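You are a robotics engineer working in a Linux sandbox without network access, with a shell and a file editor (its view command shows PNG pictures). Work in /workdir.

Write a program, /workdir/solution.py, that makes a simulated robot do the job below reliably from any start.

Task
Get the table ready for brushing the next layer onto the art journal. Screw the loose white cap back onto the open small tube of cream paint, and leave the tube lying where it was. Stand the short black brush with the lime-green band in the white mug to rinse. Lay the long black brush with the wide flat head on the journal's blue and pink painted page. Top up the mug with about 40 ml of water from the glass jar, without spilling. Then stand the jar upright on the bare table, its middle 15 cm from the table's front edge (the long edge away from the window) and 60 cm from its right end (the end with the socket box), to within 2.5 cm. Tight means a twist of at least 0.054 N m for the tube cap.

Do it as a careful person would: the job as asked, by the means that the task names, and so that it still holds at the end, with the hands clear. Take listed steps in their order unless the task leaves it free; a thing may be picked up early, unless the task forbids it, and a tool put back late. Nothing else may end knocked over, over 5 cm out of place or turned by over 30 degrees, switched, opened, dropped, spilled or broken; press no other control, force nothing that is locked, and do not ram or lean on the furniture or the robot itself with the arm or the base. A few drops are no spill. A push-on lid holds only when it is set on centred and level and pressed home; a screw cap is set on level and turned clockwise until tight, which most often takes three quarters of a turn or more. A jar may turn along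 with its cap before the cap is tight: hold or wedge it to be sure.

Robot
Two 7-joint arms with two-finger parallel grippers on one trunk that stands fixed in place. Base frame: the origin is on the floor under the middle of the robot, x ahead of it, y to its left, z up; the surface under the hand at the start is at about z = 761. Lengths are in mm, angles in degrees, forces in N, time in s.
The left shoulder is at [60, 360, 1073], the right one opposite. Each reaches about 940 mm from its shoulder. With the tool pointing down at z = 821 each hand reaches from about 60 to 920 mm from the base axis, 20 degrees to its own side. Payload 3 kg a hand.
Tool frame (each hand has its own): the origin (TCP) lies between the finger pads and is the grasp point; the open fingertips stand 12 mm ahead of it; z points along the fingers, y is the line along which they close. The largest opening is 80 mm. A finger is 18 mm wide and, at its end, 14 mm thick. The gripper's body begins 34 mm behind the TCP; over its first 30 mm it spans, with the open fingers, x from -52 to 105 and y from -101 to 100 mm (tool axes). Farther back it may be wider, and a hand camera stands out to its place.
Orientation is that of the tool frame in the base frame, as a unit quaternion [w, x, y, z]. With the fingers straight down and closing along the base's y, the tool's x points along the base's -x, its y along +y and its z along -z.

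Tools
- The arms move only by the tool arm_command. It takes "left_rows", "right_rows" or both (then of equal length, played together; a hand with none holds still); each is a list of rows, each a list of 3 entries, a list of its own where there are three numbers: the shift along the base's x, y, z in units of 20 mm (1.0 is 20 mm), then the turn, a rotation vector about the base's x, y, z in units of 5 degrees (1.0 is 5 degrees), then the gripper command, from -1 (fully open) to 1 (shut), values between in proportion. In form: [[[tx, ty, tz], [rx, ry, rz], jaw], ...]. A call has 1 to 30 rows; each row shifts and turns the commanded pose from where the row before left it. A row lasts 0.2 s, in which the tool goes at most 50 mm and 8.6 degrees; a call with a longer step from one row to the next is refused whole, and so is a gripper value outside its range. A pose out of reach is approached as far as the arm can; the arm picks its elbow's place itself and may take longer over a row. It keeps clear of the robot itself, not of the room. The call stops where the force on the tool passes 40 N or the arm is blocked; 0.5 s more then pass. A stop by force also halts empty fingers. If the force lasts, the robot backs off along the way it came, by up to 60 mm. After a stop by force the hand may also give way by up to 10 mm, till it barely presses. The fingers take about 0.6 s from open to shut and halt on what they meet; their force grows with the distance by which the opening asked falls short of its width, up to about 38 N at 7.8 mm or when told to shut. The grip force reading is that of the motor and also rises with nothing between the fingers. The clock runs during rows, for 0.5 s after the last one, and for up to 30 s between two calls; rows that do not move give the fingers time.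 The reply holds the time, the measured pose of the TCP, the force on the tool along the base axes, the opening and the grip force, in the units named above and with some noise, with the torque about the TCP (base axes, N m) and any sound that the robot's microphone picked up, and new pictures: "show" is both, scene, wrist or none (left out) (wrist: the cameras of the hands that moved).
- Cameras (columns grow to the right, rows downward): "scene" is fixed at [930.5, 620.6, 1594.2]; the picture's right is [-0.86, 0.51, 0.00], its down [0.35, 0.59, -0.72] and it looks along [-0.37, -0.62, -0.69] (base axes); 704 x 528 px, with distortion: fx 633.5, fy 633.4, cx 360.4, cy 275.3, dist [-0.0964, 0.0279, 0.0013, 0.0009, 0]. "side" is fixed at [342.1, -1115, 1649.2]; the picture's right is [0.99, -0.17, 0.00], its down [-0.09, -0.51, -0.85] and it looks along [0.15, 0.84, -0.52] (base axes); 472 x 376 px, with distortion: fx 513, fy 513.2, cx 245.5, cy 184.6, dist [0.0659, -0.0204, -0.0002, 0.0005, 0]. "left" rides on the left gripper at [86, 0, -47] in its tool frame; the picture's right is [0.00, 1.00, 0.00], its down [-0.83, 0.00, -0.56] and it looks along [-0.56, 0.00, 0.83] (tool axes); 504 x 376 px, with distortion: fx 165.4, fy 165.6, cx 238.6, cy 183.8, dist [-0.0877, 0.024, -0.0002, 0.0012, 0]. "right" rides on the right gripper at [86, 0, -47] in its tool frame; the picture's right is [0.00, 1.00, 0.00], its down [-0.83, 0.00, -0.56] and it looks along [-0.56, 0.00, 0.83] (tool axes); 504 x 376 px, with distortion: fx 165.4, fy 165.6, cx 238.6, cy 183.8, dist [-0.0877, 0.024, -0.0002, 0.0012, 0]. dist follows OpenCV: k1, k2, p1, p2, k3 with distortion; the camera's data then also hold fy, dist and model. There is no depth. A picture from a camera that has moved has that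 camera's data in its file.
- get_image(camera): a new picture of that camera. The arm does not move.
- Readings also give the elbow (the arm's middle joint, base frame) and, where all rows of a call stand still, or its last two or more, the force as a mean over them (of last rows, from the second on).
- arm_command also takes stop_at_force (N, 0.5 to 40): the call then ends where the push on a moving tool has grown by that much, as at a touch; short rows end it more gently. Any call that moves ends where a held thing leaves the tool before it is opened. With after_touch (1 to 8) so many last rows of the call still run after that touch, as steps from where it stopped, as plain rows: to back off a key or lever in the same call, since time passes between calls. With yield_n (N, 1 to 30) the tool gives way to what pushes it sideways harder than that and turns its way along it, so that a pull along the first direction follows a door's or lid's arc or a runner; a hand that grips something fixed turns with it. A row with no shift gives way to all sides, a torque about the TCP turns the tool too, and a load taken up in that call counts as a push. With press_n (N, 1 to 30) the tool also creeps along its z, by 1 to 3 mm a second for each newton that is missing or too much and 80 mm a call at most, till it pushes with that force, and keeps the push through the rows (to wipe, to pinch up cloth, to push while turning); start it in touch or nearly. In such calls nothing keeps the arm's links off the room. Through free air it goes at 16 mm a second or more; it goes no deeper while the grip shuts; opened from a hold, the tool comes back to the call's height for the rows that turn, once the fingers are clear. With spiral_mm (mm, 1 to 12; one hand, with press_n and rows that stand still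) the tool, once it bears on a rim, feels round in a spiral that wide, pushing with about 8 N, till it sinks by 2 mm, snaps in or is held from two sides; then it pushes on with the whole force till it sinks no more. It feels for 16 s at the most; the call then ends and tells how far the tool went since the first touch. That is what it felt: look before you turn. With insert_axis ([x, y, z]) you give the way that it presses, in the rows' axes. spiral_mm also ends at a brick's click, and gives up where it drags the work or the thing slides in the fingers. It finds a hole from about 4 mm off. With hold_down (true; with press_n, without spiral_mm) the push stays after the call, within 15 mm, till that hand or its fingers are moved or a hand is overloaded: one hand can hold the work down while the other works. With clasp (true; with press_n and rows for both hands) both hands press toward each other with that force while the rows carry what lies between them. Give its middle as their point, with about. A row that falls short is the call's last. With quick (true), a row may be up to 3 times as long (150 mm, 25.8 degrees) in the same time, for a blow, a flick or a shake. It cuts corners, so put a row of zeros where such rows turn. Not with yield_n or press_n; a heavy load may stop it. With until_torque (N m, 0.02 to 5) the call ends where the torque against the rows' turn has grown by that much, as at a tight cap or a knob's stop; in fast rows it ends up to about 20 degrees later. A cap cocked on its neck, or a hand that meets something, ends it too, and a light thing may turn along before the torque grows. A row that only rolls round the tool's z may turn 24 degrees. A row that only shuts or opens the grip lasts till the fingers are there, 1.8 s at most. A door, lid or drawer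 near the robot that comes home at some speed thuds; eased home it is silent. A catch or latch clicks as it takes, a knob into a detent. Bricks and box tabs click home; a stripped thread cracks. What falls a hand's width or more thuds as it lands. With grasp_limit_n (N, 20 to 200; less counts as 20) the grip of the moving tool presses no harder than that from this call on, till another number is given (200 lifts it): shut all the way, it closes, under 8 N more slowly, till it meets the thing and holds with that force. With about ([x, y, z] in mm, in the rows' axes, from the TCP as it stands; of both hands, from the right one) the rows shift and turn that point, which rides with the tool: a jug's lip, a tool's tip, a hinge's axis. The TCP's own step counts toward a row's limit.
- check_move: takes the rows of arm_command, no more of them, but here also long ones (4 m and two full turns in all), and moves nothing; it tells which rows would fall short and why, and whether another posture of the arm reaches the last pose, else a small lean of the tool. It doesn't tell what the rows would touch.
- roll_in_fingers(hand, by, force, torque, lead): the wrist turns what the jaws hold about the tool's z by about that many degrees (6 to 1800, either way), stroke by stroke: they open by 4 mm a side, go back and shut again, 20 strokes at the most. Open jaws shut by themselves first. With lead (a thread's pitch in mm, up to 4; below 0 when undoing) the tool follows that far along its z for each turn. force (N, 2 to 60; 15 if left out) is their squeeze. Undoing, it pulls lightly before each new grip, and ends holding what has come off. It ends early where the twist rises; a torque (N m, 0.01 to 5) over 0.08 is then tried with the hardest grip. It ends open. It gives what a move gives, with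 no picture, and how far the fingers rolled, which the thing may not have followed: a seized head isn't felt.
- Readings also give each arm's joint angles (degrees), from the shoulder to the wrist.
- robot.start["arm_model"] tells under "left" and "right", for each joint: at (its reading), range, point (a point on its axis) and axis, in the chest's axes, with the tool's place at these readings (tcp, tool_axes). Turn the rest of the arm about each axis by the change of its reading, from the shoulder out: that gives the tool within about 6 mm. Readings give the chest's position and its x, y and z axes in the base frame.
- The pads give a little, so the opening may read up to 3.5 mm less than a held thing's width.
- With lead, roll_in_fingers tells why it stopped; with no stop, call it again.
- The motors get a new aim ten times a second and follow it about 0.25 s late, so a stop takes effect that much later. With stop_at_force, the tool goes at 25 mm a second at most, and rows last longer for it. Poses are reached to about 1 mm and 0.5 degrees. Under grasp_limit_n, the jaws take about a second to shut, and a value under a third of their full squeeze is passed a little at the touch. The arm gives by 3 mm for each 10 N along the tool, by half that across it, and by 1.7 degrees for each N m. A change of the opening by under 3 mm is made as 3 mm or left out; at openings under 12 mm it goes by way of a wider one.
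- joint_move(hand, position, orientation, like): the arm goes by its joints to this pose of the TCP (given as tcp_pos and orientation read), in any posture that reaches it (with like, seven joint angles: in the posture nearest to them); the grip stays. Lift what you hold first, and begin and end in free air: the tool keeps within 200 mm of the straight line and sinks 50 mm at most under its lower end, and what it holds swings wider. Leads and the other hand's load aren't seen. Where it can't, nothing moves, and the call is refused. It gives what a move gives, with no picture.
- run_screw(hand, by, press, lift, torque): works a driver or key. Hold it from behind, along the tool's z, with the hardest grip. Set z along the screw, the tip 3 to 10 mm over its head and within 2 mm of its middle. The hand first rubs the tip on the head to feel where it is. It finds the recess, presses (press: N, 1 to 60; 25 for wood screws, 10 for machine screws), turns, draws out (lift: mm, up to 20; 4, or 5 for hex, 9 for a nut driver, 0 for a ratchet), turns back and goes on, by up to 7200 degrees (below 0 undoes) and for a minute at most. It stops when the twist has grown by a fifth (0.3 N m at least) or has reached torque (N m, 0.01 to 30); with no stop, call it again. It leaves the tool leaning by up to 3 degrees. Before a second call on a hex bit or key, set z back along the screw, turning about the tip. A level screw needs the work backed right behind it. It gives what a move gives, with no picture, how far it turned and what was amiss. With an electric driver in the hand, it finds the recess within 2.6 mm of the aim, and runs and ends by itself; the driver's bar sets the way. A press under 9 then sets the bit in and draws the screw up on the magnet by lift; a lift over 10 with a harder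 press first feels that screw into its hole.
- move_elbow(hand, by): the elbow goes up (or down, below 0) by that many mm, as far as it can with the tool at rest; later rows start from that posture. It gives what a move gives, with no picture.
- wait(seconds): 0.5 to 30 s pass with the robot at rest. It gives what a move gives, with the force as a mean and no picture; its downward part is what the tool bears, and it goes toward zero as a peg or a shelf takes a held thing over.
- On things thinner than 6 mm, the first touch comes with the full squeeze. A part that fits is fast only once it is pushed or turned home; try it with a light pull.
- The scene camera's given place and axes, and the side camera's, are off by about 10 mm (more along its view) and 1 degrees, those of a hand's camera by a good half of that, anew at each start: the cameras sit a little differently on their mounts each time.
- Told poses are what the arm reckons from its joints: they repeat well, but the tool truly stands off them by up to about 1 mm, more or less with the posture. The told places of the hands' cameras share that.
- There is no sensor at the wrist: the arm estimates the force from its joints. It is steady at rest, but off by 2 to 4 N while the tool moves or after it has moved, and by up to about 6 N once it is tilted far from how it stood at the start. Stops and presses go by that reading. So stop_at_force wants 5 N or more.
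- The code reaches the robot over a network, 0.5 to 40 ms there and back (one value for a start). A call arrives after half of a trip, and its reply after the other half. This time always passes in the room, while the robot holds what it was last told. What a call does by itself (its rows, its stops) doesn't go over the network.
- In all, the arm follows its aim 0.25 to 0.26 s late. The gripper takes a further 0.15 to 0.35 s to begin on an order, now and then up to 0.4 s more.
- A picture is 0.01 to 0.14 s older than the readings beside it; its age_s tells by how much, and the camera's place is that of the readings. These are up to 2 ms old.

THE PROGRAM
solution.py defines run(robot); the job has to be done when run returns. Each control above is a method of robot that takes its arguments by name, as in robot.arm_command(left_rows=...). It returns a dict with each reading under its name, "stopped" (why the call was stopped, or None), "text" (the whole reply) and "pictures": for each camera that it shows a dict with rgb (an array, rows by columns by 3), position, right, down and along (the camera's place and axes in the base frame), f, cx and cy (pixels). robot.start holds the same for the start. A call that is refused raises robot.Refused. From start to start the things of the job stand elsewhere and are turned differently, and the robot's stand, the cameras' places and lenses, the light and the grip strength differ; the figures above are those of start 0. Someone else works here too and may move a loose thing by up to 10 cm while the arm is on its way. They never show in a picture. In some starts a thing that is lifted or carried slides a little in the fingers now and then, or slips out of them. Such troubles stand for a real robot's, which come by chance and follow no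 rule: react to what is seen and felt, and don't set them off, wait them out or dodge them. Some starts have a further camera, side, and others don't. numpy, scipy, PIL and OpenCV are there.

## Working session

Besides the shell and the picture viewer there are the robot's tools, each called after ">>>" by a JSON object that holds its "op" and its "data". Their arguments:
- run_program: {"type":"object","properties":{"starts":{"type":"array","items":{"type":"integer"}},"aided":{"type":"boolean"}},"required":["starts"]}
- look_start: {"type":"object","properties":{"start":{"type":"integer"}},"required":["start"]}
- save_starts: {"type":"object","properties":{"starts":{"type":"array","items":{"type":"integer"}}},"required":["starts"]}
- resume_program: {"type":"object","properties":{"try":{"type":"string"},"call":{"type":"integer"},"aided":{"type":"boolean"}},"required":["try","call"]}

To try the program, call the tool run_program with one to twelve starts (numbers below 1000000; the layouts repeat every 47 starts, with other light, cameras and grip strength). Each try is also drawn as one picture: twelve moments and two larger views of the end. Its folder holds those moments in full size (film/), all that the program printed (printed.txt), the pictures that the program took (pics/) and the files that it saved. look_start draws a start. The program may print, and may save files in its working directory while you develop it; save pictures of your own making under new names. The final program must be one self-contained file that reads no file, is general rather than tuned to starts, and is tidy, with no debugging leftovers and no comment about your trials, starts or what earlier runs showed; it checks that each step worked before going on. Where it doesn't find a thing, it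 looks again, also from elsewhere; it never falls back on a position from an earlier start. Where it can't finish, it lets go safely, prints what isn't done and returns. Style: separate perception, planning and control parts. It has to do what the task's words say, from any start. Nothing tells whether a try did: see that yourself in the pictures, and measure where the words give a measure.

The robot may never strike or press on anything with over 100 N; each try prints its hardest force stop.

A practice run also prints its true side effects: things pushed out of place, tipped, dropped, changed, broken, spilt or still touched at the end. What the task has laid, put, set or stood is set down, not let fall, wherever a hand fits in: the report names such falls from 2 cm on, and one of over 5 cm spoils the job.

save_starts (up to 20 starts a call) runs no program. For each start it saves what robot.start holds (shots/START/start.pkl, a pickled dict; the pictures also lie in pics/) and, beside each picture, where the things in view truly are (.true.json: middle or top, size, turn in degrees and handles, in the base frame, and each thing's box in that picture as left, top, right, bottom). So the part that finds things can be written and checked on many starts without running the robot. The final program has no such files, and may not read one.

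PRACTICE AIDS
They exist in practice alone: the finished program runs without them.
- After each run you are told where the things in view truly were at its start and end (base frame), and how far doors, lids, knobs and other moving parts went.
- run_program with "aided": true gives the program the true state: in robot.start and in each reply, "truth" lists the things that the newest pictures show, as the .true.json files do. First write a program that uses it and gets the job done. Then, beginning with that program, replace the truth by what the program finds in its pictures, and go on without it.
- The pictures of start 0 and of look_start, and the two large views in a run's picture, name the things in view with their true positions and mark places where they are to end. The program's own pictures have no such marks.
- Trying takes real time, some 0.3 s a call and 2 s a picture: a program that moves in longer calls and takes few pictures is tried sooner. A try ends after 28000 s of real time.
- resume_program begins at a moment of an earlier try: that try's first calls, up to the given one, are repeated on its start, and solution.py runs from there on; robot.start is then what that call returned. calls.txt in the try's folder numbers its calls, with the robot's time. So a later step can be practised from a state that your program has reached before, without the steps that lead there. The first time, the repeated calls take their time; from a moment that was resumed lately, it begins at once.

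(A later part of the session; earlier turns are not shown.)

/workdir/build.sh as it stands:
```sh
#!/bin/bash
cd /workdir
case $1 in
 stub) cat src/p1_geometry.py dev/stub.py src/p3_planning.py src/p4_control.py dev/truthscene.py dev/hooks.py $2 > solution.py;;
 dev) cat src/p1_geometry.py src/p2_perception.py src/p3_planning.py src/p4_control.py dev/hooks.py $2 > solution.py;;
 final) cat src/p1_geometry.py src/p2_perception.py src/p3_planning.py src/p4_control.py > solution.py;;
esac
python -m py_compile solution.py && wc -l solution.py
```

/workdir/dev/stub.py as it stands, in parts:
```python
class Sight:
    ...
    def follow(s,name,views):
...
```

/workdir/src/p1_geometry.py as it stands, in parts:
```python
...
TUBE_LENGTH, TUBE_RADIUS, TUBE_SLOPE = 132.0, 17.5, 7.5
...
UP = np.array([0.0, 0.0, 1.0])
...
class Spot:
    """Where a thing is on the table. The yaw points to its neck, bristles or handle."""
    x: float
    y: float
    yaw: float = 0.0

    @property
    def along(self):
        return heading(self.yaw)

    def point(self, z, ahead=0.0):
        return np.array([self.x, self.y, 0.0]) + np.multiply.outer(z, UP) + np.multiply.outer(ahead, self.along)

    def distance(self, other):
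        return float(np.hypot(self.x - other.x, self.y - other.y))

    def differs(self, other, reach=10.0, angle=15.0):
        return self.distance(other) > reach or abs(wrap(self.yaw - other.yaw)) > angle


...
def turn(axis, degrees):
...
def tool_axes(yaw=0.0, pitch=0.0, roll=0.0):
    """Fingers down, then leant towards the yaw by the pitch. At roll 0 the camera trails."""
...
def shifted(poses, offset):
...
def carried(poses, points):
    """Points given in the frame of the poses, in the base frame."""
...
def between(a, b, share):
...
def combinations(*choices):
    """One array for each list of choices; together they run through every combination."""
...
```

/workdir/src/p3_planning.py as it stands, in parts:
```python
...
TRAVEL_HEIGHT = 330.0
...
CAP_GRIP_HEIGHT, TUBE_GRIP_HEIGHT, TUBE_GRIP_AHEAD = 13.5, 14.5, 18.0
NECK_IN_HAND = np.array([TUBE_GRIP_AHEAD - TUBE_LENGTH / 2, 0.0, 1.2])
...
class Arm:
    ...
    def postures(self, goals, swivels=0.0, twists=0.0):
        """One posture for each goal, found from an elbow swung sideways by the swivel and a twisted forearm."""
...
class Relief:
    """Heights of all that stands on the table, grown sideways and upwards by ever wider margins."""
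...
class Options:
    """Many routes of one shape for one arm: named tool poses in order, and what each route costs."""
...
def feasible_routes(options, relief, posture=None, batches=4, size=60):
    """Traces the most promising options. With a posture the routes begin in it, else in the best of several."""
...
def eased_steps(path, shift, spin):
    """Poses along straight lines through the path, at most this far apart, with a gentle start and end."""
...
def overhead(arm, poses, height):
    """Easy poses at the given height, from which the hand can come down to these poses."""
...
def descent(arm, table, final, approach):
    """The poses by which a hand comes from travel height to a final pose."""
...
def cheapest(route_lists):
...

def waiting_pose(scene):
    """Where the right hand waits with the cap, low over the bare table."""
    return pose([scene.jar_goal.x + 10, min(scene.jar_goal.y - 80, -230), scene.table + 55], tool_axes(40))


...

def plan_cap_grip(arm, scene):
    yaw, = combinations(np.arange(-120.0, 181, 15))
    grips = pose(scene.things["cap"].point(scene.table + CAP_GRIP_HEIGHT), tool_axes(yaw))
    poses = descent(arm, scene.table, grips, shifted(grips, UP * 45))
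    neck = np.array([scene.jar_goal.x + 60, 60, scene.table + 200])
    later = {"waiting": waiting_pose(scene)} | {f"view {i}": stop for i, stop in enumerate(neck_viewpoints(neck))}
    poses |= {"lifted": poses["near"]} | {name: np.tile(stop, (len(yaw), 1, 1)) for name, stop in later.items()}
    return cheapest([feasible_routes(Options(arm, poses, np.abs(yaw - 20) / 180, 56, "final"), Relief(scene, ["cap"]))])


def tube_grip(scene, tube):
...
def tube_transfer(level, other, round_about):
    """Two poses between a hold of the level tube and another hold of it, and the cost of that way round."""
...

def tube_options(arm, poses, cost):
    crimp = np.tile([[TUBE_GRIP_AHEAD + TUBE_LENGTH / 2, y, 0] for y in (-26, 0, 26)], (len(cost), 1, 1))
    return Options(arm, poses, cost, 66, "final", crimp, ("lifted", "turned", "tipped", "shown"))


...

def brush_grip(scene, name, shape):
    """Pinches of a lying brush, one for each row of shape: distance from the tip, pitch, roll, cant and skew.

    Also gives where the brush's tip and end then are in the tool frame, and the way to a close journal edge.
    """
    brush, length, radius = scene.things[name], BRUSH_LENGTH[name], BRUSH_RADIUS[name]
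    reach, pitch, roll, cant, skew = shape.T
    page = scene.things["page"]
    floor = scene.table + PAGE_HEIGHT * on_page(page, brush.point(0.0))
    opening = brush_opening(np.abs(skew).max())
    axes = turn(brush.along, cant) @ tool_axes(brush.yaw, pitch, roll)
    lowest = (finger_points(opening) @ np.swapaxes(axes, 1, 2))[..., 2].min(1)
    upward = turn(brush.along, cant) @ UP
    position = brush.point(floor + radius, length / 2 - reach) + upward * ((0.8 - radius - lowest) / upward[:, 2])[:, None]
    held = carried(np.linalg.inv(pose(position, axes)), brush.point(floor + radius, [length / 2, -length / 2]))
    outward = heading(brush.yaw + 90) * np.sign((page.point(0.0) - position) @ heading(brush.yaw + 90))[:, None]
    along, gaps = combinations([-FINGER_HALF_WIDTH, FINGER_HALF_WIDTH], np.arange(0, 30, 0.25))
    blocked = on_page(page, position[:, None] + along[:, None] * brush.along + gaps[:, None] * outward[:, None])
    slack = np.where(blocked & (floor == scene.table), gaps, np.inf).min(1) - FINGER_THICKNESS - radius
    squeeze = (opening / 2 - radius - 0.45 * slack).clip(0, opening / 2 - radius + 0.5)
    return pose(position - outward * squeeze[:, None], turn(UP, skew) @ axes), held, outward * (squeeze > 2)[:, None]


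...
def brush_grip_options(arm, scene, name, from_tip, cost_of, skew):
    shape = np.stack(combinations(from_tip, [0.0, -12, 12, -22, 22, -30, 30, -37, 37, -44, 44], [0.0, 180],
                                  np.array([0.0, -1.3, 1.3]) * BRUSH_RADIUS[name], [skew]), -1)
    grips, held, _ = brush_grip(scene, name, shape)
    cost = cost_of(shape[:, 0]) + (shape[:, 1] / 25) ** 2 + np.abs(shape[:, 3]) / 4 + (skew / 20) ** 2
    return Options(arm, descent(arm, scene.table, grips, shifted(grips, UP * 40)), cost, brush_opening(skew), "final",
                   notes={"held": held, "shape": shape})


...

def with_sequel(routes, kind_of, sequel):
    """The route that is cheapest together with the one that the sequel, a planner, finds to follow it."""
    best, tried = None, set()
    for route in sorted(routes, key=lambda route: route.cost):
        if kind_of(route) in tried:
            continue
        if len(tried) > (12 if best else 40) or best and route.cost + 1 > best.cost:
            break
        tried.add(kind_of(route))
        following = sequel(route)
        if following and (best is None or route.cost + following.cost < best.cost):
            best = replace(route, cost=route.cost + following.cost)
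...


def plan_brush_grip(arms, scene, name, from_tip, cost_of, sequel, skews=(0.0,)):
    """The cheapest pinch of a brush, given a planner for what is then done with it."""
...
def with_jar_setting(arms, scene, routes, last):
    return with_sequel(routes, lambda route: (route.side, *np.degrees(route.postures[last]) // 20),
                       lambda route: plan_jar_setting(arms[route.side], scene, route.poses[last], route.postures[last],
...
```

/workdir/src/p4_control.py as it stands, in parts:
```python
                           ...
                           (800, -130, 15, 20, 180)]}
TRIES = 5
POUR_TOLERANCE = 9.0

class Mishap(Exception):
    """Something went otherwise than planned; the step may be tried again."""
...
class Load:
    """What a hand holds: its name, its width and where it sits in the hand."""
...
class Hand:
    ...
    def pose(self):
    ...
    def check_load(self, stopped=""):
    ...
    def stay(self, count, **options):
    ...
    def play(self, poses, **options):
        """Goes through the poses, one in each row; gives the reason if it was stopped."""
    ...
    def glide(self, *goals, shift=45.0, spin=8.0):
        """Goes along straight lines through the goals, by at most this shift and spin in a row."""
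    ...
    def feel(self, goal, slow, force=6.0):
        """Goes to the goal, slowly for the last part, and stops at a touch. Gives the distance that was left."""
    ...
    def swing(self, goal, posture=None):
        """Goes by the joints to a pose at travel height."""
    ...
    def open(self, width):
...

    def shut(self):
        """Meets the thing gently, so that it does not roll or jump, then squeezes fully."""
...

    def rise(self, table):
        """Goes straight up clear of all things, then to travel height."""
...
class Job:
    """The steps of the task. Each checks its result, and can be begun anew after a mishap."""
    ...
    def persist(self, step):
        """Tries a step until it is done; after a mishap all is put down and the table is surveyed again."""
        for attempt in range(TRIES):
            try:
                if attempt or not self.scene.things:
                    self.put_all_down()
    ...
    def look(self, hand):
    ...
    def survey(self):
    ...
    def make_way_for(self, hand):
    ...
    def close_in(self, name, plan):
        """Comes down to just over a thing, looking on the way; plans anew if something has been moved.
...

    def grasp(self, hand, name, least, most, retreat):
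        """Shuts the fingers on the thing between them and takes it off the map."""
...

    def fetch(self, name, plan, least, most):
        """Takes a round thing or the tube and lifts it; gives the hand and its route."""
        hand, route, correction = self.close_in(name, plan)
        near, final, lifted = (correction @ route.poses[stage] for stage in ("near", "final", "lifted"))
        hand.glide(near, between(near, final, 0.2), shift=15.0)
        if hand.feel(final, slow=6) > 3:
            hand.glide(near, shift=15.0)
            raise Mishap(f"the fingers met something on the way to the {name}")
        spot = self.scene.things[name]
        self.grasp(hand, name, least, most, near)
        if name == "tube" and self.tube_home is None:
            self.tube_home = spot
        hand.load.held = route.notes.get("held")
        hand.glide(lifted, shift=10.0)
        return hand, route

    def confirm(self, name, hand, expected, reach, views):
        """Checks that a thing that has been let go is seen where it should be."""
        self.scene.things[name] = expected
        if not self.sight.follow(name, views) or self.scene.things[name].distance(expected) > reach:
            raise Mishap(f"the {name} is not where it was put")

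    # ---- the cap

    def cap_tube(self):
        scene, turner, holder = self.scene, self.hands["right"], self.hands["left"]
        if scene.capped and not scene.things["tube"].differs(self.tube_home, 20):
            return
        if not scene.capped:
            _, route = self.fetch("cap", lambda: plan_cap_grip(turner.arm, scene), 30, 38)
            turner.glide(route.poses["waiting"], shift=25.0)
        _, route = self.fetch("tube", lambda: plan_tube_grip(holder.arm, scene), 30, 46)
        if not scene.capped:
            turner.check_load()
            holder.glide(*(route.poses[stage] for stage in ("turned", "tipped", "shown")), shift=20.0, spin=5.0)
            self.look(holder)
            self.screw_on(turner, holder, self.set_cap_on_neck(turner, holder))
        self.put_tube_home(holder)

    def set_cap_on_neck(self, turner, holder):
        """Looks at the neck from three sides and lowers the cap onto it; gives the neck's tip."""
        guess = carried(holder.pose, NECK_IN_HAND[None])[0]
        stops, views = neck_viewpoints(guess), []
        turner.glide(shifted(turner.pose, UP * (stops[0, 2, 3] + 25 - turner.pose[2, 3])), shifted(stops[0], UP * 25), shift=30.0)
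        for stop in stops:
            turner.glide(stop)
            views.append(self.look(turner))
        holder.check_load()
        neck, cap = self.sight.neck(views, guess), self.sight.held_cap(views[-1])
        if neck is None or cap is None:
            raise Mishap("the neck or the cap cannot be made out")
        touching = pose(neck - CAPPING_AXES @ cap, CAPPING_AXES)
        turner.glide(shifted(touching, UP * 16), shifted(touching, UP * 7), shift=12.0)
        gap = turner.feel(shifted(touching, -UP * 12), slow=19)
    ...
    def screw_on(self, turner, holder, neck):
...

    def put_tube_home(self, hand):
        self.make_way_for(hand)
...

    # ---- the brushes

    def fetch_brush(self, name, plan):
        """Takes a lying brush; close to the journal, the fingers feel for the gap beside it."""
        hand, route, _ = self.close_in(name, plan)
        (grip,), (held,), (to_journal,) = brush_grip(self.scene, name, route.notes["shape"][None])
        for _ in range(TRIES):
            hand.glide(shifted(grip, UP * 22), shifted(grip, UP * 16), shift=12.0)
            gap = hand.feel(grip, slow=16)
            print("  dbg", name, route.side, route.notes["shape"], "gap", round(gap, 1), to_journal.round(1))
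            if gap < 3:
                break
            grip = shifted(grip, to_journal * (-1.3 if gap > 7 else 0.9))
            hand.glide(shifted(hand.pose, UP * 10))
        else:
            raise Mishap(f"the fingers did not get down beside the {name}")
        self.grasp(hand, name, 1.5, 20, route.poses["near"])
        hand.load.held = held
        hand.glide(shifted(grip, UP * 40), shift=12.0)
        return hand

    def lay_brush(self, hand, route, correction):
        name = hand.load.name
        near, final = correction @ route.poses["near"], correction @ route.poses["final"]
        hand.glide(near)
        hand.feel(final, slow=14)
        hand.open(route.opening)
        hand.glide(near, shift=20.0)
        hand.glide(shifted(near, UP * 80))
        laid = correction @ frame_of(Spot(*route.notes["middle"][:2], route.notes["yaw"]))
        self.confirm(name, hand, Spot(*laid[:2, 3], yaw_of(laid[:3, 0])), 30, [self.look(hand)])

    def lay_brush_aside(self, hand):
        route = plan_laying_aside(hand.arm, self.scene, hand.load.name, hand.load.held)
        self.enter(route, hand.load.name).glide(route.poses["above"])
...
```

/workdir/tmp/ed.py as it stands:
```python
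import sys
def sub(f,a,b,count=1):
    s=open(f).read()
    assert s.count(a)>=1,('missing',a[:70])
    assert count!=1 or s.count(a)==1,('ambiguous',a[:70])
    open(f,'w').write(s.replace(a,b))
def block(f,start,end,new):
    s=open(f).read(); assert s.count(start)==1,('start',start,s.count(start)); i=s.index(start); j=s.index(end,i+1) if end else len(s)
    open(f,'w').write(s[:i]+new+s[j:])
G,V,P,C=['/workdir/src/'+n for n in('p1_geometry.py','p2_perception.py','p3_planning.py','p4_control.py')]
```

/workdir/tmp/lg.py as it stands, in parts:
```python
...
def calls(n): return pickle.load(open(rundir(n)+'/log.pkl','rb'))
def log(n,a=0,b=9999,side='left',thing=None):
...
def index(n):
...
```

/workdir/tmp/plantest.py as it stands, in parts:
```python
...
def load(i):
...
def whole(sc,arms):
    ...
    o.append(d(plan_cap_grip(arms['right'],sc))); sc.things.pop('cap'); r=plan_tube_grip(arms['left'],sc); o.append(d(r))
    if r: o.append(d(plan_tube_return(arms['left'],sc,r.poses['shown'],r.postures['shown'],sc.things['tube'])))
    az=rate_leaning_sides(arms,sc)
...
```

```bash
cd /workdir && export OMP_NUM_THREADS=1 OPENBLAS_NUM_THREADS=1; cat > tmp/e.py <<'E'
exec(open('/workdir/tmp/ed.py').read())
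sub(G,'''    yaw: float = 0.0

    @property''','''    yaw: float = 0.0
    face_up: bool = True

    @property''')
block(P,'def tube_options(arm','def brush_grip(scene','''def tube_options(arm, poses, cost, held):
    """Routes with the tube; held is the tool's pose as seen from the plain grip of tube_grip."""
    held = np.broadcast_to(held, (len(cost), 4, 4))
    crimp = carried(np.linalg.inv(held), np.array([[TUBE_GRIP_AHEAD + TUBE_LENGTH / 2, y, 0] for y in (-26, 0, 26)]))
    return Options(arm, poses, cost, 66, "final", crimp, ("lifted", "turned", "tipped", "shown"), {"held": held})


def plan_tube_grip(arm, scene):
    """Takes the tube and holds it neck up over the bare table, the fingers towards the other arm."""
    x, y, height, yaw, round_about = combinations([60.0, 20, 100], [0.0, 60, 120], [150.0, 175, 200], [-90.0, -75, -105], [0, 1])
    shown = pose(np.stack([scene.jar_goal.x + x, y, scene.table + height], -1), tool_axes(yaw, 90))
    grips = np.tile(tube_grip(scene, scene.things["tube"]), (len(x), 1, 1))
    near = shifted(grips, UP * 55)
    turned, tipped, cost = tube_transfer(near, shown, round_about)
    poses = descent(arm, scene.table, grips, near) | {"lifted": near, "turned": turned, "tipped": tipped, "shown": shown}
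    cost = cost + np.abs(x - 60) / 80 + np.abs(y - 40) / 150 + (height - 150) / 60 + np.abs(yaw + 90) / 30
    return cheapest([feasible_routes(tube_options(arm, poses, cost, np.eye(4)), Relief(scene, ["tube"]))])


def plan_tube_return(arm, scene, start, posture, held, home):
    starts, finals = np.tile(start @ np.linalg.inv(held), (2, 1, 1)), np.tile(tube_grip(scene, home), (2, 1, 1))
    near = shifted(finals, UP * 55)
    turned, tipped, cost = tube_transfer(near, starts, np.arange(2))
    poses = {"start": starts, "tipped": tipped, "turned": turned, "near": near, "final": finals}
    options = tube_options(arm, {name: plain @ held for name, plain in poses.items()}, cost, held)
    return cheapest([feasible_routes(options, Relief(scene, ["tube"]), posture)])


def plan_tube_shift(arms, scene, home):
    """Takes a strayed tube in any way that lets the hand lay it back at its home."""
    lean, roll = combinations([0.0, 18, -18, 33, -33], [0.0, 180])
    held = pose(-UP * np.abs(lean)[:, None] / 10, turn([0, 1, 0], lean) @ turn(UP, roll))
    grips, relief, routes = tube_grip(scene, scene.things["tube"]) @ held, Relief(scene, ["tube"]), []
    for arm in arms.values():
        poses = descent(arm, scene.table, grips, shifted(grips, UP * 55)) | {"lifted": shifted(grips, UP * 55)}
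        routes += feasible_routes(tube_options(arm, poses, np.abs(lean) / 20, held), relief)
    return with_sequel(routes, lambda route: posture_kind(route, "lifted"),
                       lambda route: plan_tube_return(arms[route.side], scene, route.poses["lifted"], route.postures["lifted"],
                                                      route.notes["held"], home))


''')
s=open(P).read(); i=s.index('def with_sequel('); j=s.index('def plan_brush_grip('); blk=s[i:j]; s=s[:i]+s[j:]
s=s.replace('def waiting_pose(scene):',blk+'''def posture_kind(route, stage):
    return route.side, *np.degrees(route.postures[stage]) // 20


def waiting_pose(scene):''')
s=s.replace("lambda route: (route.side, *np.degrees(route.postures[last]) // 20),","lambda route: posture_kind(route, last),")
s=s.replace('''    cost = cost_of(shape[:, 0]) + (shape[:, 1] / 25) ** 2 + np.abs(shape[:, 3]) / 4 + (skew / 20) ** 2
''','''    riding_up = (np.abs(shape[:, 1]) > 15) * ((np.abs(shape[:, 1]) + abs(skew) - 60).clip(0) / 15) ** 2
    cost = cost_of(shape[:, 0]) + (shape[:, 1] / 25) ** 2 + np.abs(shape[:, 3]) / 4 + (skew / 20) ** 2 + riding_up
''')
open(P,'w').write(s)
sub(C,'TRIES = 5\n','ATTEMPTS, TRIES = 10, 5\nGENTLE_GRIP, FULL_GRIP = 20, 200\n')
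sub(C,'for attempt in range(TRIES):\n            try:\n                if attempt','for attempt in range(ATTEMPTS):\n            try:\n                if attempt')
block(C,'    def shut(self):','    def rise(self','''    def shut(self, limit=GENTLE_GRIP):
        self.jaw = 1.0
        if self.stay(3, grasp_limit_n=limit):
            self.stay(3)

''')
block(C,'    def cap_tube(self):','    def set_cap_on_neck','''    def cap_tube(self):
        scene, turner, holder = self.scene, self.hands["right"], self.hands["left"]
        tube = scene.things["tube"]
        flipped = self.tube_home is not None and tube.face_up != self.tube_home.face_up
        if scene.capped and not flipped:
            if tube.differs(self.tube_home, 12, 10):
                self.shift_tube_home()
            return
        if self.tube_home is not None and plan_tube_grip(holder.arm, scene) is None:
            self.shift_tube_home()
        if scene.capped:
            self.make_way_for(turner)
            turner.rise(scene.table)
            turner.swing(overhead(turner.arm, waiting_pose(scene), scene.table + TRAVEL_HEIGHT))
            turner.parked = True
        else:
            _, route = self.fetch("cap", lambda: plan_cap_grip(turner.arm, scene), 30, 38)
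            turner.glide(route.poses["waiting"], shift=25.0)
        _, route = self.fetch("tube", lambda: plan_tube_grip(holder.arm, scene), 30, 46)
        turner.check_load()
        holder.glide(*(route.poses[stage] for stage in ("turned", "tipped", "shown")), shift=20.0, spin=5.0)
        self.look(holder)
        if not scene.capped:
            self.screw_on(turner, holder, self.set_cap_on_neck(turner, holder))
        if flipped:
            self.turn_tube_over(turner, holder)
        self.put_tube_home(holder)

''')
block(C,'    def put_tube_home(self','    # ---- the brushes','''    def turn_tube_over(self, turner, holder):
        """Holds the upright tube by its cap and gives it half a turn between the other hand's open fingers."""
        grips = turning_over(holder.pose)
        turner.open(70)
        turner.glide(shifted(grips[0], UP * 45))
        turner.glide(shifted(grips[0], UP * 25))
        turner.feel(grips[0], slow=20)
        turner.shut()
        tube, holding = holder.load, 30 < turner.width < 38
        if holding:
            holder.open(80)
            turner.play(eased_steps([turner.pose, *grips[1:]], 10.0, 8.0))
            holder.shut()
        turner.open(70)
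        turner.glide(shifted(turner.pose, UP * 45))
        holder.load = tube
        holder.check_load()
        if not holding:
            raise Mishap("the tube could not be held by its cap")

    def shift_tube_home(self):
        self.put_tube_home(self.fetch("tube", lambda: plan_tube_shift(self.arms, self.scene, self.tube_home), 30, 46)[0])

    def put_tube_home(self, hand):
        self.make_way_for(hand)
        route = plan_tube_return(hand.arm, self.scene, hand.pose, hand.posture, hand.load.held, self.tube_home)
        if route is None:
            raise Mishap("there is no safe way to lay the tube down")
        hand.glide(*(route.poses[stage] for stage in ("tipped", "turned", "near")), shift=20.0, spin=5.0)
        hand.feel(shifted(route.poses["final"], -UP * 2), slow=16)
        hand.open(66)
        hand.glide(route.poses["near"], shift=20.0)
        hand.glide(shifted(route.poses["near"], UP * 60))
        self.confirm("tube", hand, self.tube_home, 12, [self.look(hand)])

''')
sub(P,'def plan_cap_grip(arm','''def turning_over(holder):
    """Tool poses that take the capped tube in the holder by its cap and give it half a turn."""
    return pose(carried(holder, NECK_IN_HAND[None])[0] + UP * 5, tool_axes(np.array([65.0, 155, 245])))


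def plan_cap_grip(arm''')
block(C,'    def fetch_brush(self','    def lay_brush(self','''    def fetch_brush(self, name, plan):
        """Takes a lying brush. A slanting pinch may only turn it towards the fingers; then it is pinched again."""
        for _ in range(TRIES):
            hand, route, _ = self.close_in(name, plan)
            (grip,), (held,), (to_journal,) = brush_grip(self.scene, name, route.notes["shape"][None])
            self.reach_beside_brush(hand, grip, to_journal)
            height = hand.pose[2, 3]
            hand.shut()
            print("  dbg", name, route.side, route.notes["shape"], "w", hand.width, "rise", round(hand.pose[2, 3] - height, 1))
            if 2.5 < hand.width < 20 and hand.pose[2, 3] - height < 1.5:
                hand.load = Load(name, hand.width, held)
                del self.scene.things[name]
                hand.glide(shifted(hand.pose, UP * 40), shift=12.0)
                return hand
            hand.open(route.opening)
            hand.glide(route.poses["near"], route.poses["above"], shift=20.0)
            self.sight.follow(name, [self.look(hand)])
        raise Mishap(f"the fingers did not get hold of the {name}")

    @staticmethod
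    def reach_beside_brush(hand, grip, to_journal):
        """Lowers the fingertips till they touch; close to the journal, they feel for the gap beside it."""
        for remaining in range(TRIES if to_journal.any() else 0, -1, -1):
            hand.glide(shifted(grip, UP * 22), shifted(grip, UP * 16), shift=12.0)
            gap = hand.feel(shifted(grip, -UP * 4), slow=20, force=5.0) - 4
            print("  dbg gap", round(gap, 1), to_journal.round(1))
            if gap < 3 or not remaining:
                return
            grip = shifted(grip, to_journal * (-1.3 if gap > 7 else 0.9))
            hand.glide(shifted(hand.pose, UP * 10))

''')
block(C,'    def grasp(self, hand','    def confirm(self','''    def fetch(self, name, plan, least, most):
        """Takes a round thing or the tube, checks its width and lifts it; gives the hand and its route."""
        hand, route, correction = self.close_in(name, plan)
        near, final, lifted = (correction @ route.poses[stage] for stage in ("near", "final", "lifted"))
        hand.glide(near, between(near, final, 0.2), shift=15.0)
        if hand.feel(final, slow=6) > 3:
            hand.glide(near, shift=15.0)
            raise Mishap(f"the fingers met something on the way to the {name}")
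        hand.shut()
        width = hand.width
        if not least < width < most:
            hand.open(route.opening)
            hand.glide(near, shift=15.0)
            raise Mishap(f"the fingers closed to {width:.0f} mm on the {name}")
        if name == "jar":
            hand.shut(FULL_GRIP)
        spot, hand.load = self.scene.things.pop(name), Load(name, width, route.notes.get("held"))
        if name == "tube" and self.tube_home is None:
            self.tube_home = spot
        hand.glide(lifted, shift=10.0)
        return hand, route

''')
E
python tmp/e.py; sed -i "s/r.postures\['shown'\],sc.things/r.postures['shown'],np.eye(4),sc.things/" tmp/plantest.py;  cat > tmp/t1.py <<'E'
import sys; sys.argv=sys.argv[:1]
exec(open('/workdir/tmp/plantest.py').read())
for st in (16,30,6):
  sc,arms=load(st); sc.things.pop('cap'); a=arms['left']; home=sc.things['tube']
  for x,y in ((home.x-84,home.y),(home.x-130,home.y+50),(home.x-130,150),(home.x-130,0),(home.x+20,-50),(home.x+110,60)):
    o=[]
    for yaw in range(0,360,45):
        sc.things['tube']=Spot(x,y,yaw); r=plan_tube_shift(arms,sc,home); o.append('   - ' if r is None else f'{r.side[0]}{r.cost:4.1f}')
    print(st,round(x),round(y),*o)
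E
python tmp/t1.py
```

```text
16 346 280 r 0.4 r 0.7 r 0.9 r 1.3 r 1.3 r 1.0 r 0.8 r 0.6
16 300 330 r 1.1 r 1.3 r 1.5 r 1.7 r 2.0 r 1.9 r 1.8 r 1.3
16 300 150 r 0.2 r 0.5 r 0.9 r 1.2 r 1.1 r 0.9 r 0.6 r 0.4
16 300 0 l 0.2 l 0.4 l 0.6 l 0.8 l 1.0 r 0.9 l 0.8 l 0.4
16 450 -50 l 0.0 l 0.3 l 0.5 l 0.8 l 1.0 l 0.8 l 0.6 l 0.3
16 540 60 l 0.1 l 0.3 l 0.5 l 0.8 l 1.0 l 0.8 l 0.5 l 0.3
30 346 380 l 1.7 l 1.5 l 3.3 l 2.6 l 2.2 l 2.3 l 3.8 l 1.9
30 300 430 l 1.9 l 1.9 l 4.8    -  l 5.1 l 3.5 l 5.6 l 2.9
30 300 150 l 1.1 r 4.5 l 2.8 l 2.2 l 2.5 l 4.6 l 1.8 l 1.2
30 300 0 l 1.1 l 0.8 l 1.6 l 0.8 l 1.7 l 1.8 l 1.0 l 1.5
30 450 -50 l 0.2 l 0.4 l 0.5 l 0.8 l 1.0 l 0.9 l 0.7 l 0.3
30 540 60 l 0.2 r 4.4 l 0.7 l 0.8 l 1.0 l 0.8 r 4.7 l 0.4
6 396 80 l 0.0 l 0.2 l 0.5 l 0.8 l 1.0 l 1.0 l 0.8 l 0.6
6 350 130 r 0.0 r 0.2 r 0.5 l 0.8 r 1.0 r 0.8 r 0.5 r 0.3
6 350 150 r 0.0 r 0.2 l 0.5 r 0.8 r 1.0 r 0.8 r 0.5 r 0.3
6 350 0 l 0.0 l 0.2 l 0.5 l 0.8 l 1.0 l 1.0 l 0.7 l 0.3
6 500 -50 l 0.0 l 0.2 l 0.5 l 0.8 l 1.0 l 0.8 l 0.5 l 0.3
6 590 60 l 0.9    -     -  l 0.8 l 1.0 r 1.6    -     - 
```

```bash
cd /workdir && export OMP_NUM_THREADS=1 OPENBLAS_NUM_THREADS=1; cat > tmp/e.py <<'E'
exec(open('/workdir/tmp/ed.py').read())
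sub(C,'''        if scene.capped:
            self.make_way_for(turner)
            turner.rise(scene.table)
            turner.swing(overhead(turner.arm, waiting_pose(scene), scene.table + TRAVEL_HEIGHT))
            turner.parked = True
        else:
''','''        if not scene.capped:
''')
E
python tmp/e.py; cat > tmp/x1.py <<'E'
_cap=Job.cap_tube
def _c(self):
    _cap(self)
    if not getattr(self,'did',0):
        self.did=1; self.survey(); self.scene.things['tube']=replace(self.scene.things['tube'],face_up=False); _cap(self)
Job.cap_tube=_c
E
./build.sh stub tmp/x1.py
```

```text
1520 solution.py
```

>>> {"op": "run_program", "data": {"starts": [16,30], "aided": true}}

```text
start 16: the program ran to its end; ended at 762 s after 444 calls; force stops 0; side effects: wide brush doesn't lie flat; picture: runs/022_start16/film.png
truly, at the start (base frame, mm): small cream paint tube middle [430.0, 280.0, 772.0], turned -90.0 degrees; lime-banded brush middle [928.0, 260.0, 766.0], turned -98.0 degrees; rinsing mug middle [833.0, 105.0, 810.0], turned -100.0 degrees; wide flat brush middle [710.0, -212.0, 766.0], turned -161.0 degrees; art journal middle [667.0, 222.0, 766.0], turned -89.0 degrees; water jar middle [888.0, -105.0, 825.0], turned -134.0 degrees; table front top [345.0, 200.0, 760.0], turned -90.0 degrees; pink grid ruler middle [524.0, 329.0, 762.0], turned -91.0 degrees; tube cap middle [400.0, 140.0, 769.0], turned -90.0 degrees; clip lever middle [670.0, 301.0, 777.0], turned to -1.5 degrees (shut -31.0, open 30.0); painted page middle [667.0, 223.0, 771.0], turned to -0.0 degrees (shut 0.0, open 180.0); bulldog clip middle [669.0, 310.0, 769.0], turned -89.0 degrees; large pink paint tube middle [682.0, 387.0, 774.0], turned -82.0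 degrees; ribbon offcut middle [573.0, 471.0, 762.0], its own corners [[555.0, 488.0, 762.0], [578.0, 450.0, 762.0], [591.0, 455.0, 762.0], [568.0, 493.0, 762.0]], 100% lying open; cream paint dab middle [589.0, 38.0, 765.0], slid to -0.0 (shut 0.0, open 1.0); tube cap middle [743.0, 358.0, 779.0], turned 100.0 degrees
truly, at the end (base frame, mm): small cream paint tube middle [424.0, 279.0, 772.0], turned 91.0 degrees; lime-banded brush middle [835.0, 119.0, 843.0], turned -149.0 degrees; rinsing mug middle [833.0, 105.0, 810.0], turned -100.0 degrees; wide flat brush middle [661.0, 218.0, 777.0], turned 28.0 degrees; art journal middle [667.0, 222.0, 766.0], turned -89.0 degrees; water jar middle [365.0, -49.0, 824.0], turned -146.0 degrees; table front top [345.0, 200.0, 760.0], turned -90.0 degrees; ribbon offcut middle [573.0, 471.0, 762.0], its own corners [[555.0, 488.0, 762.0], [578.0, 450.0, 762.0], [591.0, 455.0, 762.0], [568.0, 493.0, 762.0]], 100% lying open; tube cap middle [490.0, 281.0, 781.0], turned 148.0 degrees; pink grid ruler middle [524.0, 329.0, 762.0], turned -91.0 degrees
truly, parts that move: clip lever turns from -31 (shut) to 30 (open) degrees: -1.5 at the start, -31 to -1.5 on the way, -31 at the end; painted page turns from 0 (shut) to 180 (open) degrees: -0 at the start, -0 to -0 on the way, -0 at the end; cream paint dab slides from 0 (shut) to 1 (open) mm: -0 at the start, -0 to -0 on the way, -0 at the end; peach paint dab slides from 0 (shut) to 1 (open) mm: -0 at the start, -0 to -0 on the way, -0 at the end; pink paint dab slides from 0 (shut) to 1 (open) mm: -0 at the start, -0 to -0 on the way, -0 at the end; red paint dab slides from 0 (shut) to 1 (open) mm: -0 at the start, -0 to -0 on the way, -0 at the end; lime-banded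 brush bristles turns from -45 (shut) to 45 (open) degrees: 0.1 at the start, -2.3 to 0.1 on the way, -0.4 at the end; wide flat brush bristles turns from -45 (shut) to 45 (open) degrees: 0.1 at the start, -1.7 to 0.1 on the way, -0.3 at the end
trouble: joint_move was refused: it found no way there; nothing moved
  dbg cap [-0.6 -0.1 16.6] [-0.7 -0.2 -6.6] 5.4
  STOP 140 roll_in_fingers the twist at the wrist rose to the torque asked for
  dbg roll 450.0 3.6 the twist at the wrist rose to the torque asked for
  dbg gap -1.0 [-0.  0. -0.]
  dbg short brush left [ 90.   -37.     0.     4.55 -48.  ] w 6.5 rise -0.3
  dbg gap -1.8 [0. 0. 0.]
  dbg short brush left [152.   0.   0.   0.   0.] w 4.7 rise 0.2
  dbg stand 30.0 31.0 0.8 4.7
  dbg gap -1.6 [-0.  0. -0.]
  dbg long brush right [135.   12.    0.    6.5   0. ] w 10.4 rise 0.8
  STOP 316 arm_command stopped in row 5 (right hand): the held thing left the tool; the commanded pose is now the measured one
trouble: the long brush slipped out of the fingers
  dbg gap -1.4 [-0.  0. -0.]
  dbg long brush right [135.   12.    0.    6.5   0. ] w 7.9 rise 0.0
  dbg owed 40.0 199.0 right [ 76.   1. -30.  30.] 12.0 34.0
  dbg owed 0.0 159.0 right [ 76.   1. -30.  30.] 12.0 34.0
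all done
cpu 25

start 30: the program ran to its end; ended at 683 s after 376 calls; force stops 0; side effects: none; picture: runs/022_start30/film.png
truly, at the start (base frame, mm): small cream paint tube middle [430.0, 380.0, 772.0], turned -90.0 degrees; lime-banded brush middle [942.0, 188.0, 766.0], turned 94.0 degrees; rinsing mug middle [686.0, 20.0, 810.0], turned 90.0 degrees; wide flat brush middle [615.0, -54.0, 767.0], turned 1.0 degrees; art journal middle [667.0, 322.0, 766.0], turned -89.0 degrees; water jar middle [823.0, -12.0, 825.0], turned 161.0 degrees; table front top [345.0, 300.0, 760.0], turned -90.0 degrees; heat tool switch middle [736.0, -171.0, 816.0], slid to 0.0 (shut 0.0, open 12.0); wide flat brush bristles middle [730.0, -51.0, 766.0], turned to 0.1 degrees (shut -45.0, open 45.0); cream paint dab middle [589.0, 138.0, 765.0], slid to -0.0 (shut 0.0, open 1.0); peach paint dab middle [615.0, 132.0, 765.0], slid to -0.0 (shut 0.0, open 1.0); pink paint dab middle [636.0, 129.0, 765.0], slid to -0.0 (shut 0.0, open 1.0); red paint dab middle [663.0, 129.0, 765.0], slid to -0.0 (shut 0.0, open 1.0); heat tool middle [742.0, -171.0, 786.0], turned 2.0 degrees; pink grid ruler middle [524.0, 429.0, 762.0], turned -91.0 degrees; paint palette middle [659.0, 144.0, 762.0], turned -92.0 degrees
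truly, at the end (base frame, mm): small cream paint tube middle [430.0, 380.0, 772.0], turned 90.0 degrees; lime-banded brush middle [716.0, 40.0, 846.0], turned -120.0 degrees; rinsing mug middle [686.0, 20.0, 810.0], turned 90.0 degrees; wide flat brush middle [660.0, 317.0, 777.0], turned 29.0 degrees; art journal middle [667.0, 322.0, 766.0], turned -89.0 degrees; water jar middle [365.0, 50.0, 824.0], turned 128.0 degrees; table front top [345.0, 300.0, 760.0], turned -90.0 degrees; tube cap middle [496.0, 380.0, 781.0], turned 153.0 degrees; pink grid ruler middle [525.0, 429.0, 762.0], turned -91.0 degrees; ribbon offcut middle [574.0, 571.0, 762.0], its own corners [[555.0, 588.0, 762.0], [579.0, 549.0, 762.0], [591.0, 555.0, 762.0], [568.0, 593.0, 762.0]], 100% lying open
truly, parts that move: heat tool switch slides from 0 (shut) to 12 (open) mm: 0 at the start, 0 to 0 on the way, 0 at the end; wide flat brush bristles turns from -45 (shut) to 45 (open) degrees: 0.1 at the start, -2.9 to 0.1 on the way, 0.1 at the end; cream paint dab slides from 0 (shut) to 1 (open) mm: -0 at the start, -0 to -0 on the way, -0 at the end; peach paint dab slides from 0 (shut) to 1 (open) mm: -0 at the start, -0 to -0 on the way, -0 at the end; pink paint dab slides from 0 (shut) to 1 (open) mm: -0 at the start, -0 to -0 on the way, -0 at the end; red paint dab slides from 0 (shut) to 1 (open) mm: -0 at the start, -0 to -0 on the way, -0 at the end; clip lever turns from -31 (shut) to 30 (open) degrees: -1.5 at the start, -31 to -1.5 on the way, -1.5 at the end; painted page turns from 0 (shut) to 180 (open) degrees: -0 at the start, -0 to -0 on the way, -0 at the end
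  dbg cap [-1.4  0.3 14.5] [-0.3 -0.8 -0. ] 5.6
  STOP 94 roll_in_fingers the twist at the wrist rose to the torque asked for
  dbg roll 452.0 1.9 the twist at the wrist rose to the torque asked for
  dbg gap -1.4 [-0. -0.  0.]
  dbg short brush left [ 50.   -37.     0.    -4.55  60.  ] w 7.5 rise 0.1
  dbg gap -1.9 [0. 0. 0.]
  dbg short brush left [152.  12.   0.   0.   0.] w 4.5 rise 0.4
  dbg stand 60.0 31.0 0.0 4.5
  dbg gap -1.0 [-0.  0.  0.]
  dbg long brush left [135.  12.   0.   0.   0.] w 10.6 rise -0.1
  dbg touch 4.0
  dbg owed 40.0 199.0 right [ 76.   1. -30.  30.] 12.0 34.0
  dbg owed 0.0 159.0 right [ 76.   1. -30.  30.] 12.0 34.0
all done
cpu 52
```

```bash
cd /workdir && export OMP_NUM_THREADS=1 OPENBLAS_NUM_THREADS=1; cat > tmp/e.py <<'E'
exec(open('/workdir/tmp/ed.py').read())
sub(G,'    face_up: bool = True\n','')
block(P,'def turning_over(holder)','def plan_cap_grip','')
block(C,'    def turn_tube_over(self','    def shift_tube_home','')
block(C,'    def cap_tube(self):','    def set_cap_on_neck','''    def cap_tube(self):
        scene, turner, holder = self.scene, self.hands["right"], self.hands["left"]
        if scene.capped:
            if scene.things["tube"].differs(self.tube_home, 12, 10):
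                self.shift_tube_home()
            return
        if self.tube_home is not None and plan_tube_grip(holder.arm, scene) is None:
            self.shift_tube_home()
        _, route = self.fetch("cap", lambda: plan_cap_grip(turner.arm, scene), 30, 38)
        turner.glide(route.poses["waiting"], shift=25.0)
        _, route = self.fetch("tube", lambda: plan_tube_grip(holder.arm, scene), 30, 46)
        turner.check_load()
        holder.glide(*(route.poses[stage] for stage in ("turned", "tipped", "shown")), shift=20.0, spin=5.0)
        self.look(holder)
        self.screw_on(turner, holder, self.set_cap_on_neck(turner, holder))
        self.put_tube_home(holder)

''')
E
python tmp/e.py; grep -n -i "refus" runs/022_start16/calls.txt | head; sed -n 44,50p runs/022_start16/calls.txt | cut -c1-400; cd tmp; python - <<'E'
from lg import *
Cs=calls('22_16'); prev=0
for c,n,k,r in Cs:
    if c!=prev+1: print('refused',prev+1, last[1], last[3].get('left_tcp_pos'),last[3].get('right_tcp_pos'),last[3].get('left_joint angles'),last[3].get('right_joint angles'))
    prev=c; last=(c,n,k,r) if n!='get_image' else last
index('22_16')
log('22_16',312,317,'right','wide flat')
E
```

```text
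44 59.6 s get_image
45 62.1 s arm_command
46 66.6 s joint_move
47 68.3 s joint_move
48 69.5 s arm_command
49 70.4 s arm_command
50 71.4 s wait
refused 46 arm_command [350.2, 529.7, 1110.9] [753.3, -266.5, 1090.0] [-5.7, -43.3, -20.7, 149.2, -14.7, 72.7, 3.3] [6.4, 18.0, 2.0, 96.1, -3.7, 50.9, -170.1]
0:6l-look_arou 1:9l-look_arou 2:12l-look_arou 3:15l-look_arou 4:20l-look_arou 5:27r-look_arou 6:30r-look_arou 7:33r-look_arou 8:36r-look_arou 9:39r-look_arou 10:44r-look_arou 11:52l-look_arou 12:55l-look_arou 13:58l-look_arou 14:61l-look_arou 15:66l-look_arou 16:73r-look_arou 17:76r-look_arou 18:79r-look_arou 19:82r-look_arou 20:85r-look_arou 21:90r-look_arou 22:95r-close_in 23:98r-close_in 24:101r-close_in 25:111l-close_in 26:114l-close_in 27:117l-close_in 28:126l-cap_tube 29:130r-set_cap_o 30:133r-set_cap_o 31:136r-set_cap_o 32:144r-screw_on 33:155l-put_tube_ 34:161l-look_arou 35:164l-look_arou 36:167l-look_arou 37:170l-look_arou 38:175l-look_arou 39:182r-look_arou 40:185r-look_arou 41:188r-look_arou 42:191r-look_arou 43:194r-look_arou 44:199r-look_arou 45:205l-close_in 46:208l-close_in 47:211l-close_in 48:220l-cap_tube 49:242l-put_tube_ 50:247l-close_in 51:250l-close_in 52:253l-close_in 53:268l-lay_brush 54:273l-close_in 55:276l-close_in 56:279l-close_in 57:287l-close_in 58:290l-close_in 59:297l-stand_sho 60:300l-stand_sho 61:306r-close_in 62:309r-close_in 63:312r-close_in 64:323l-look_arou 65:326l-look_arou 66:329l-look_arou 67:332l-look_arou 68:337l-look_arou 69:344r-look_arou 70:347r-look_arou 71:350r-look_arou 72:353r-look_arou 73:356r-look_arou 74:361r-look_arou 75:366r-close_in 76:369r-close_in 77:372r-close_in 78:380r-close_in 79:383r-close_in 80:386r-close_in 81:394r-lay_brush 82:399r-close_in 83:402r-close_in 84:405r-close_in 85:413r-pour_and_ 86:416r-pour_and_ 87:419r-pour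 88:422r-pour 89:425r-pour 90:429r-pour_and_ 91:432r-put_jar_a 92:439r-put_jar_a 93:442r-put_jar_a
313 arm_c 555.9 [720.5, -207.3, 793.6] w 22.0 0.0 F [2.1, 3.1, 0.9]  ([710.0, -212.0, 766.0], -161.0, 1)
314 arm_c 559.6 [721.2, -207.0, 776.6] w 22.0 0.1 F [1.7, 1.3, 0.9] stopped in row 15 (right hand) ([710.0, -212.0, 766.0], -161.0, 1)
315 arm_c 561.3 [721.1, -207.4, 777.4] w 10.4 18.5 F [2.3, 2.2, 3.3]  ([710.0, -212.0, 766.0], -162.0, 1)
316 arm_c 562.8 [720.6, -207.0, 811.8] w 0.0 6.6 F [-1.0, 1.3, -2.6] stopped in row 5 (right hand): ([710.0, -209.0, 766.0], -161.0, 37)
317 arm_c 565.5 [720.5, -207.3, 1090.4] w 0.0 6.4 F [0.6, 3.0, 0.1]  ([710.0, -209.0, 766.0], -161.0, 37)
```

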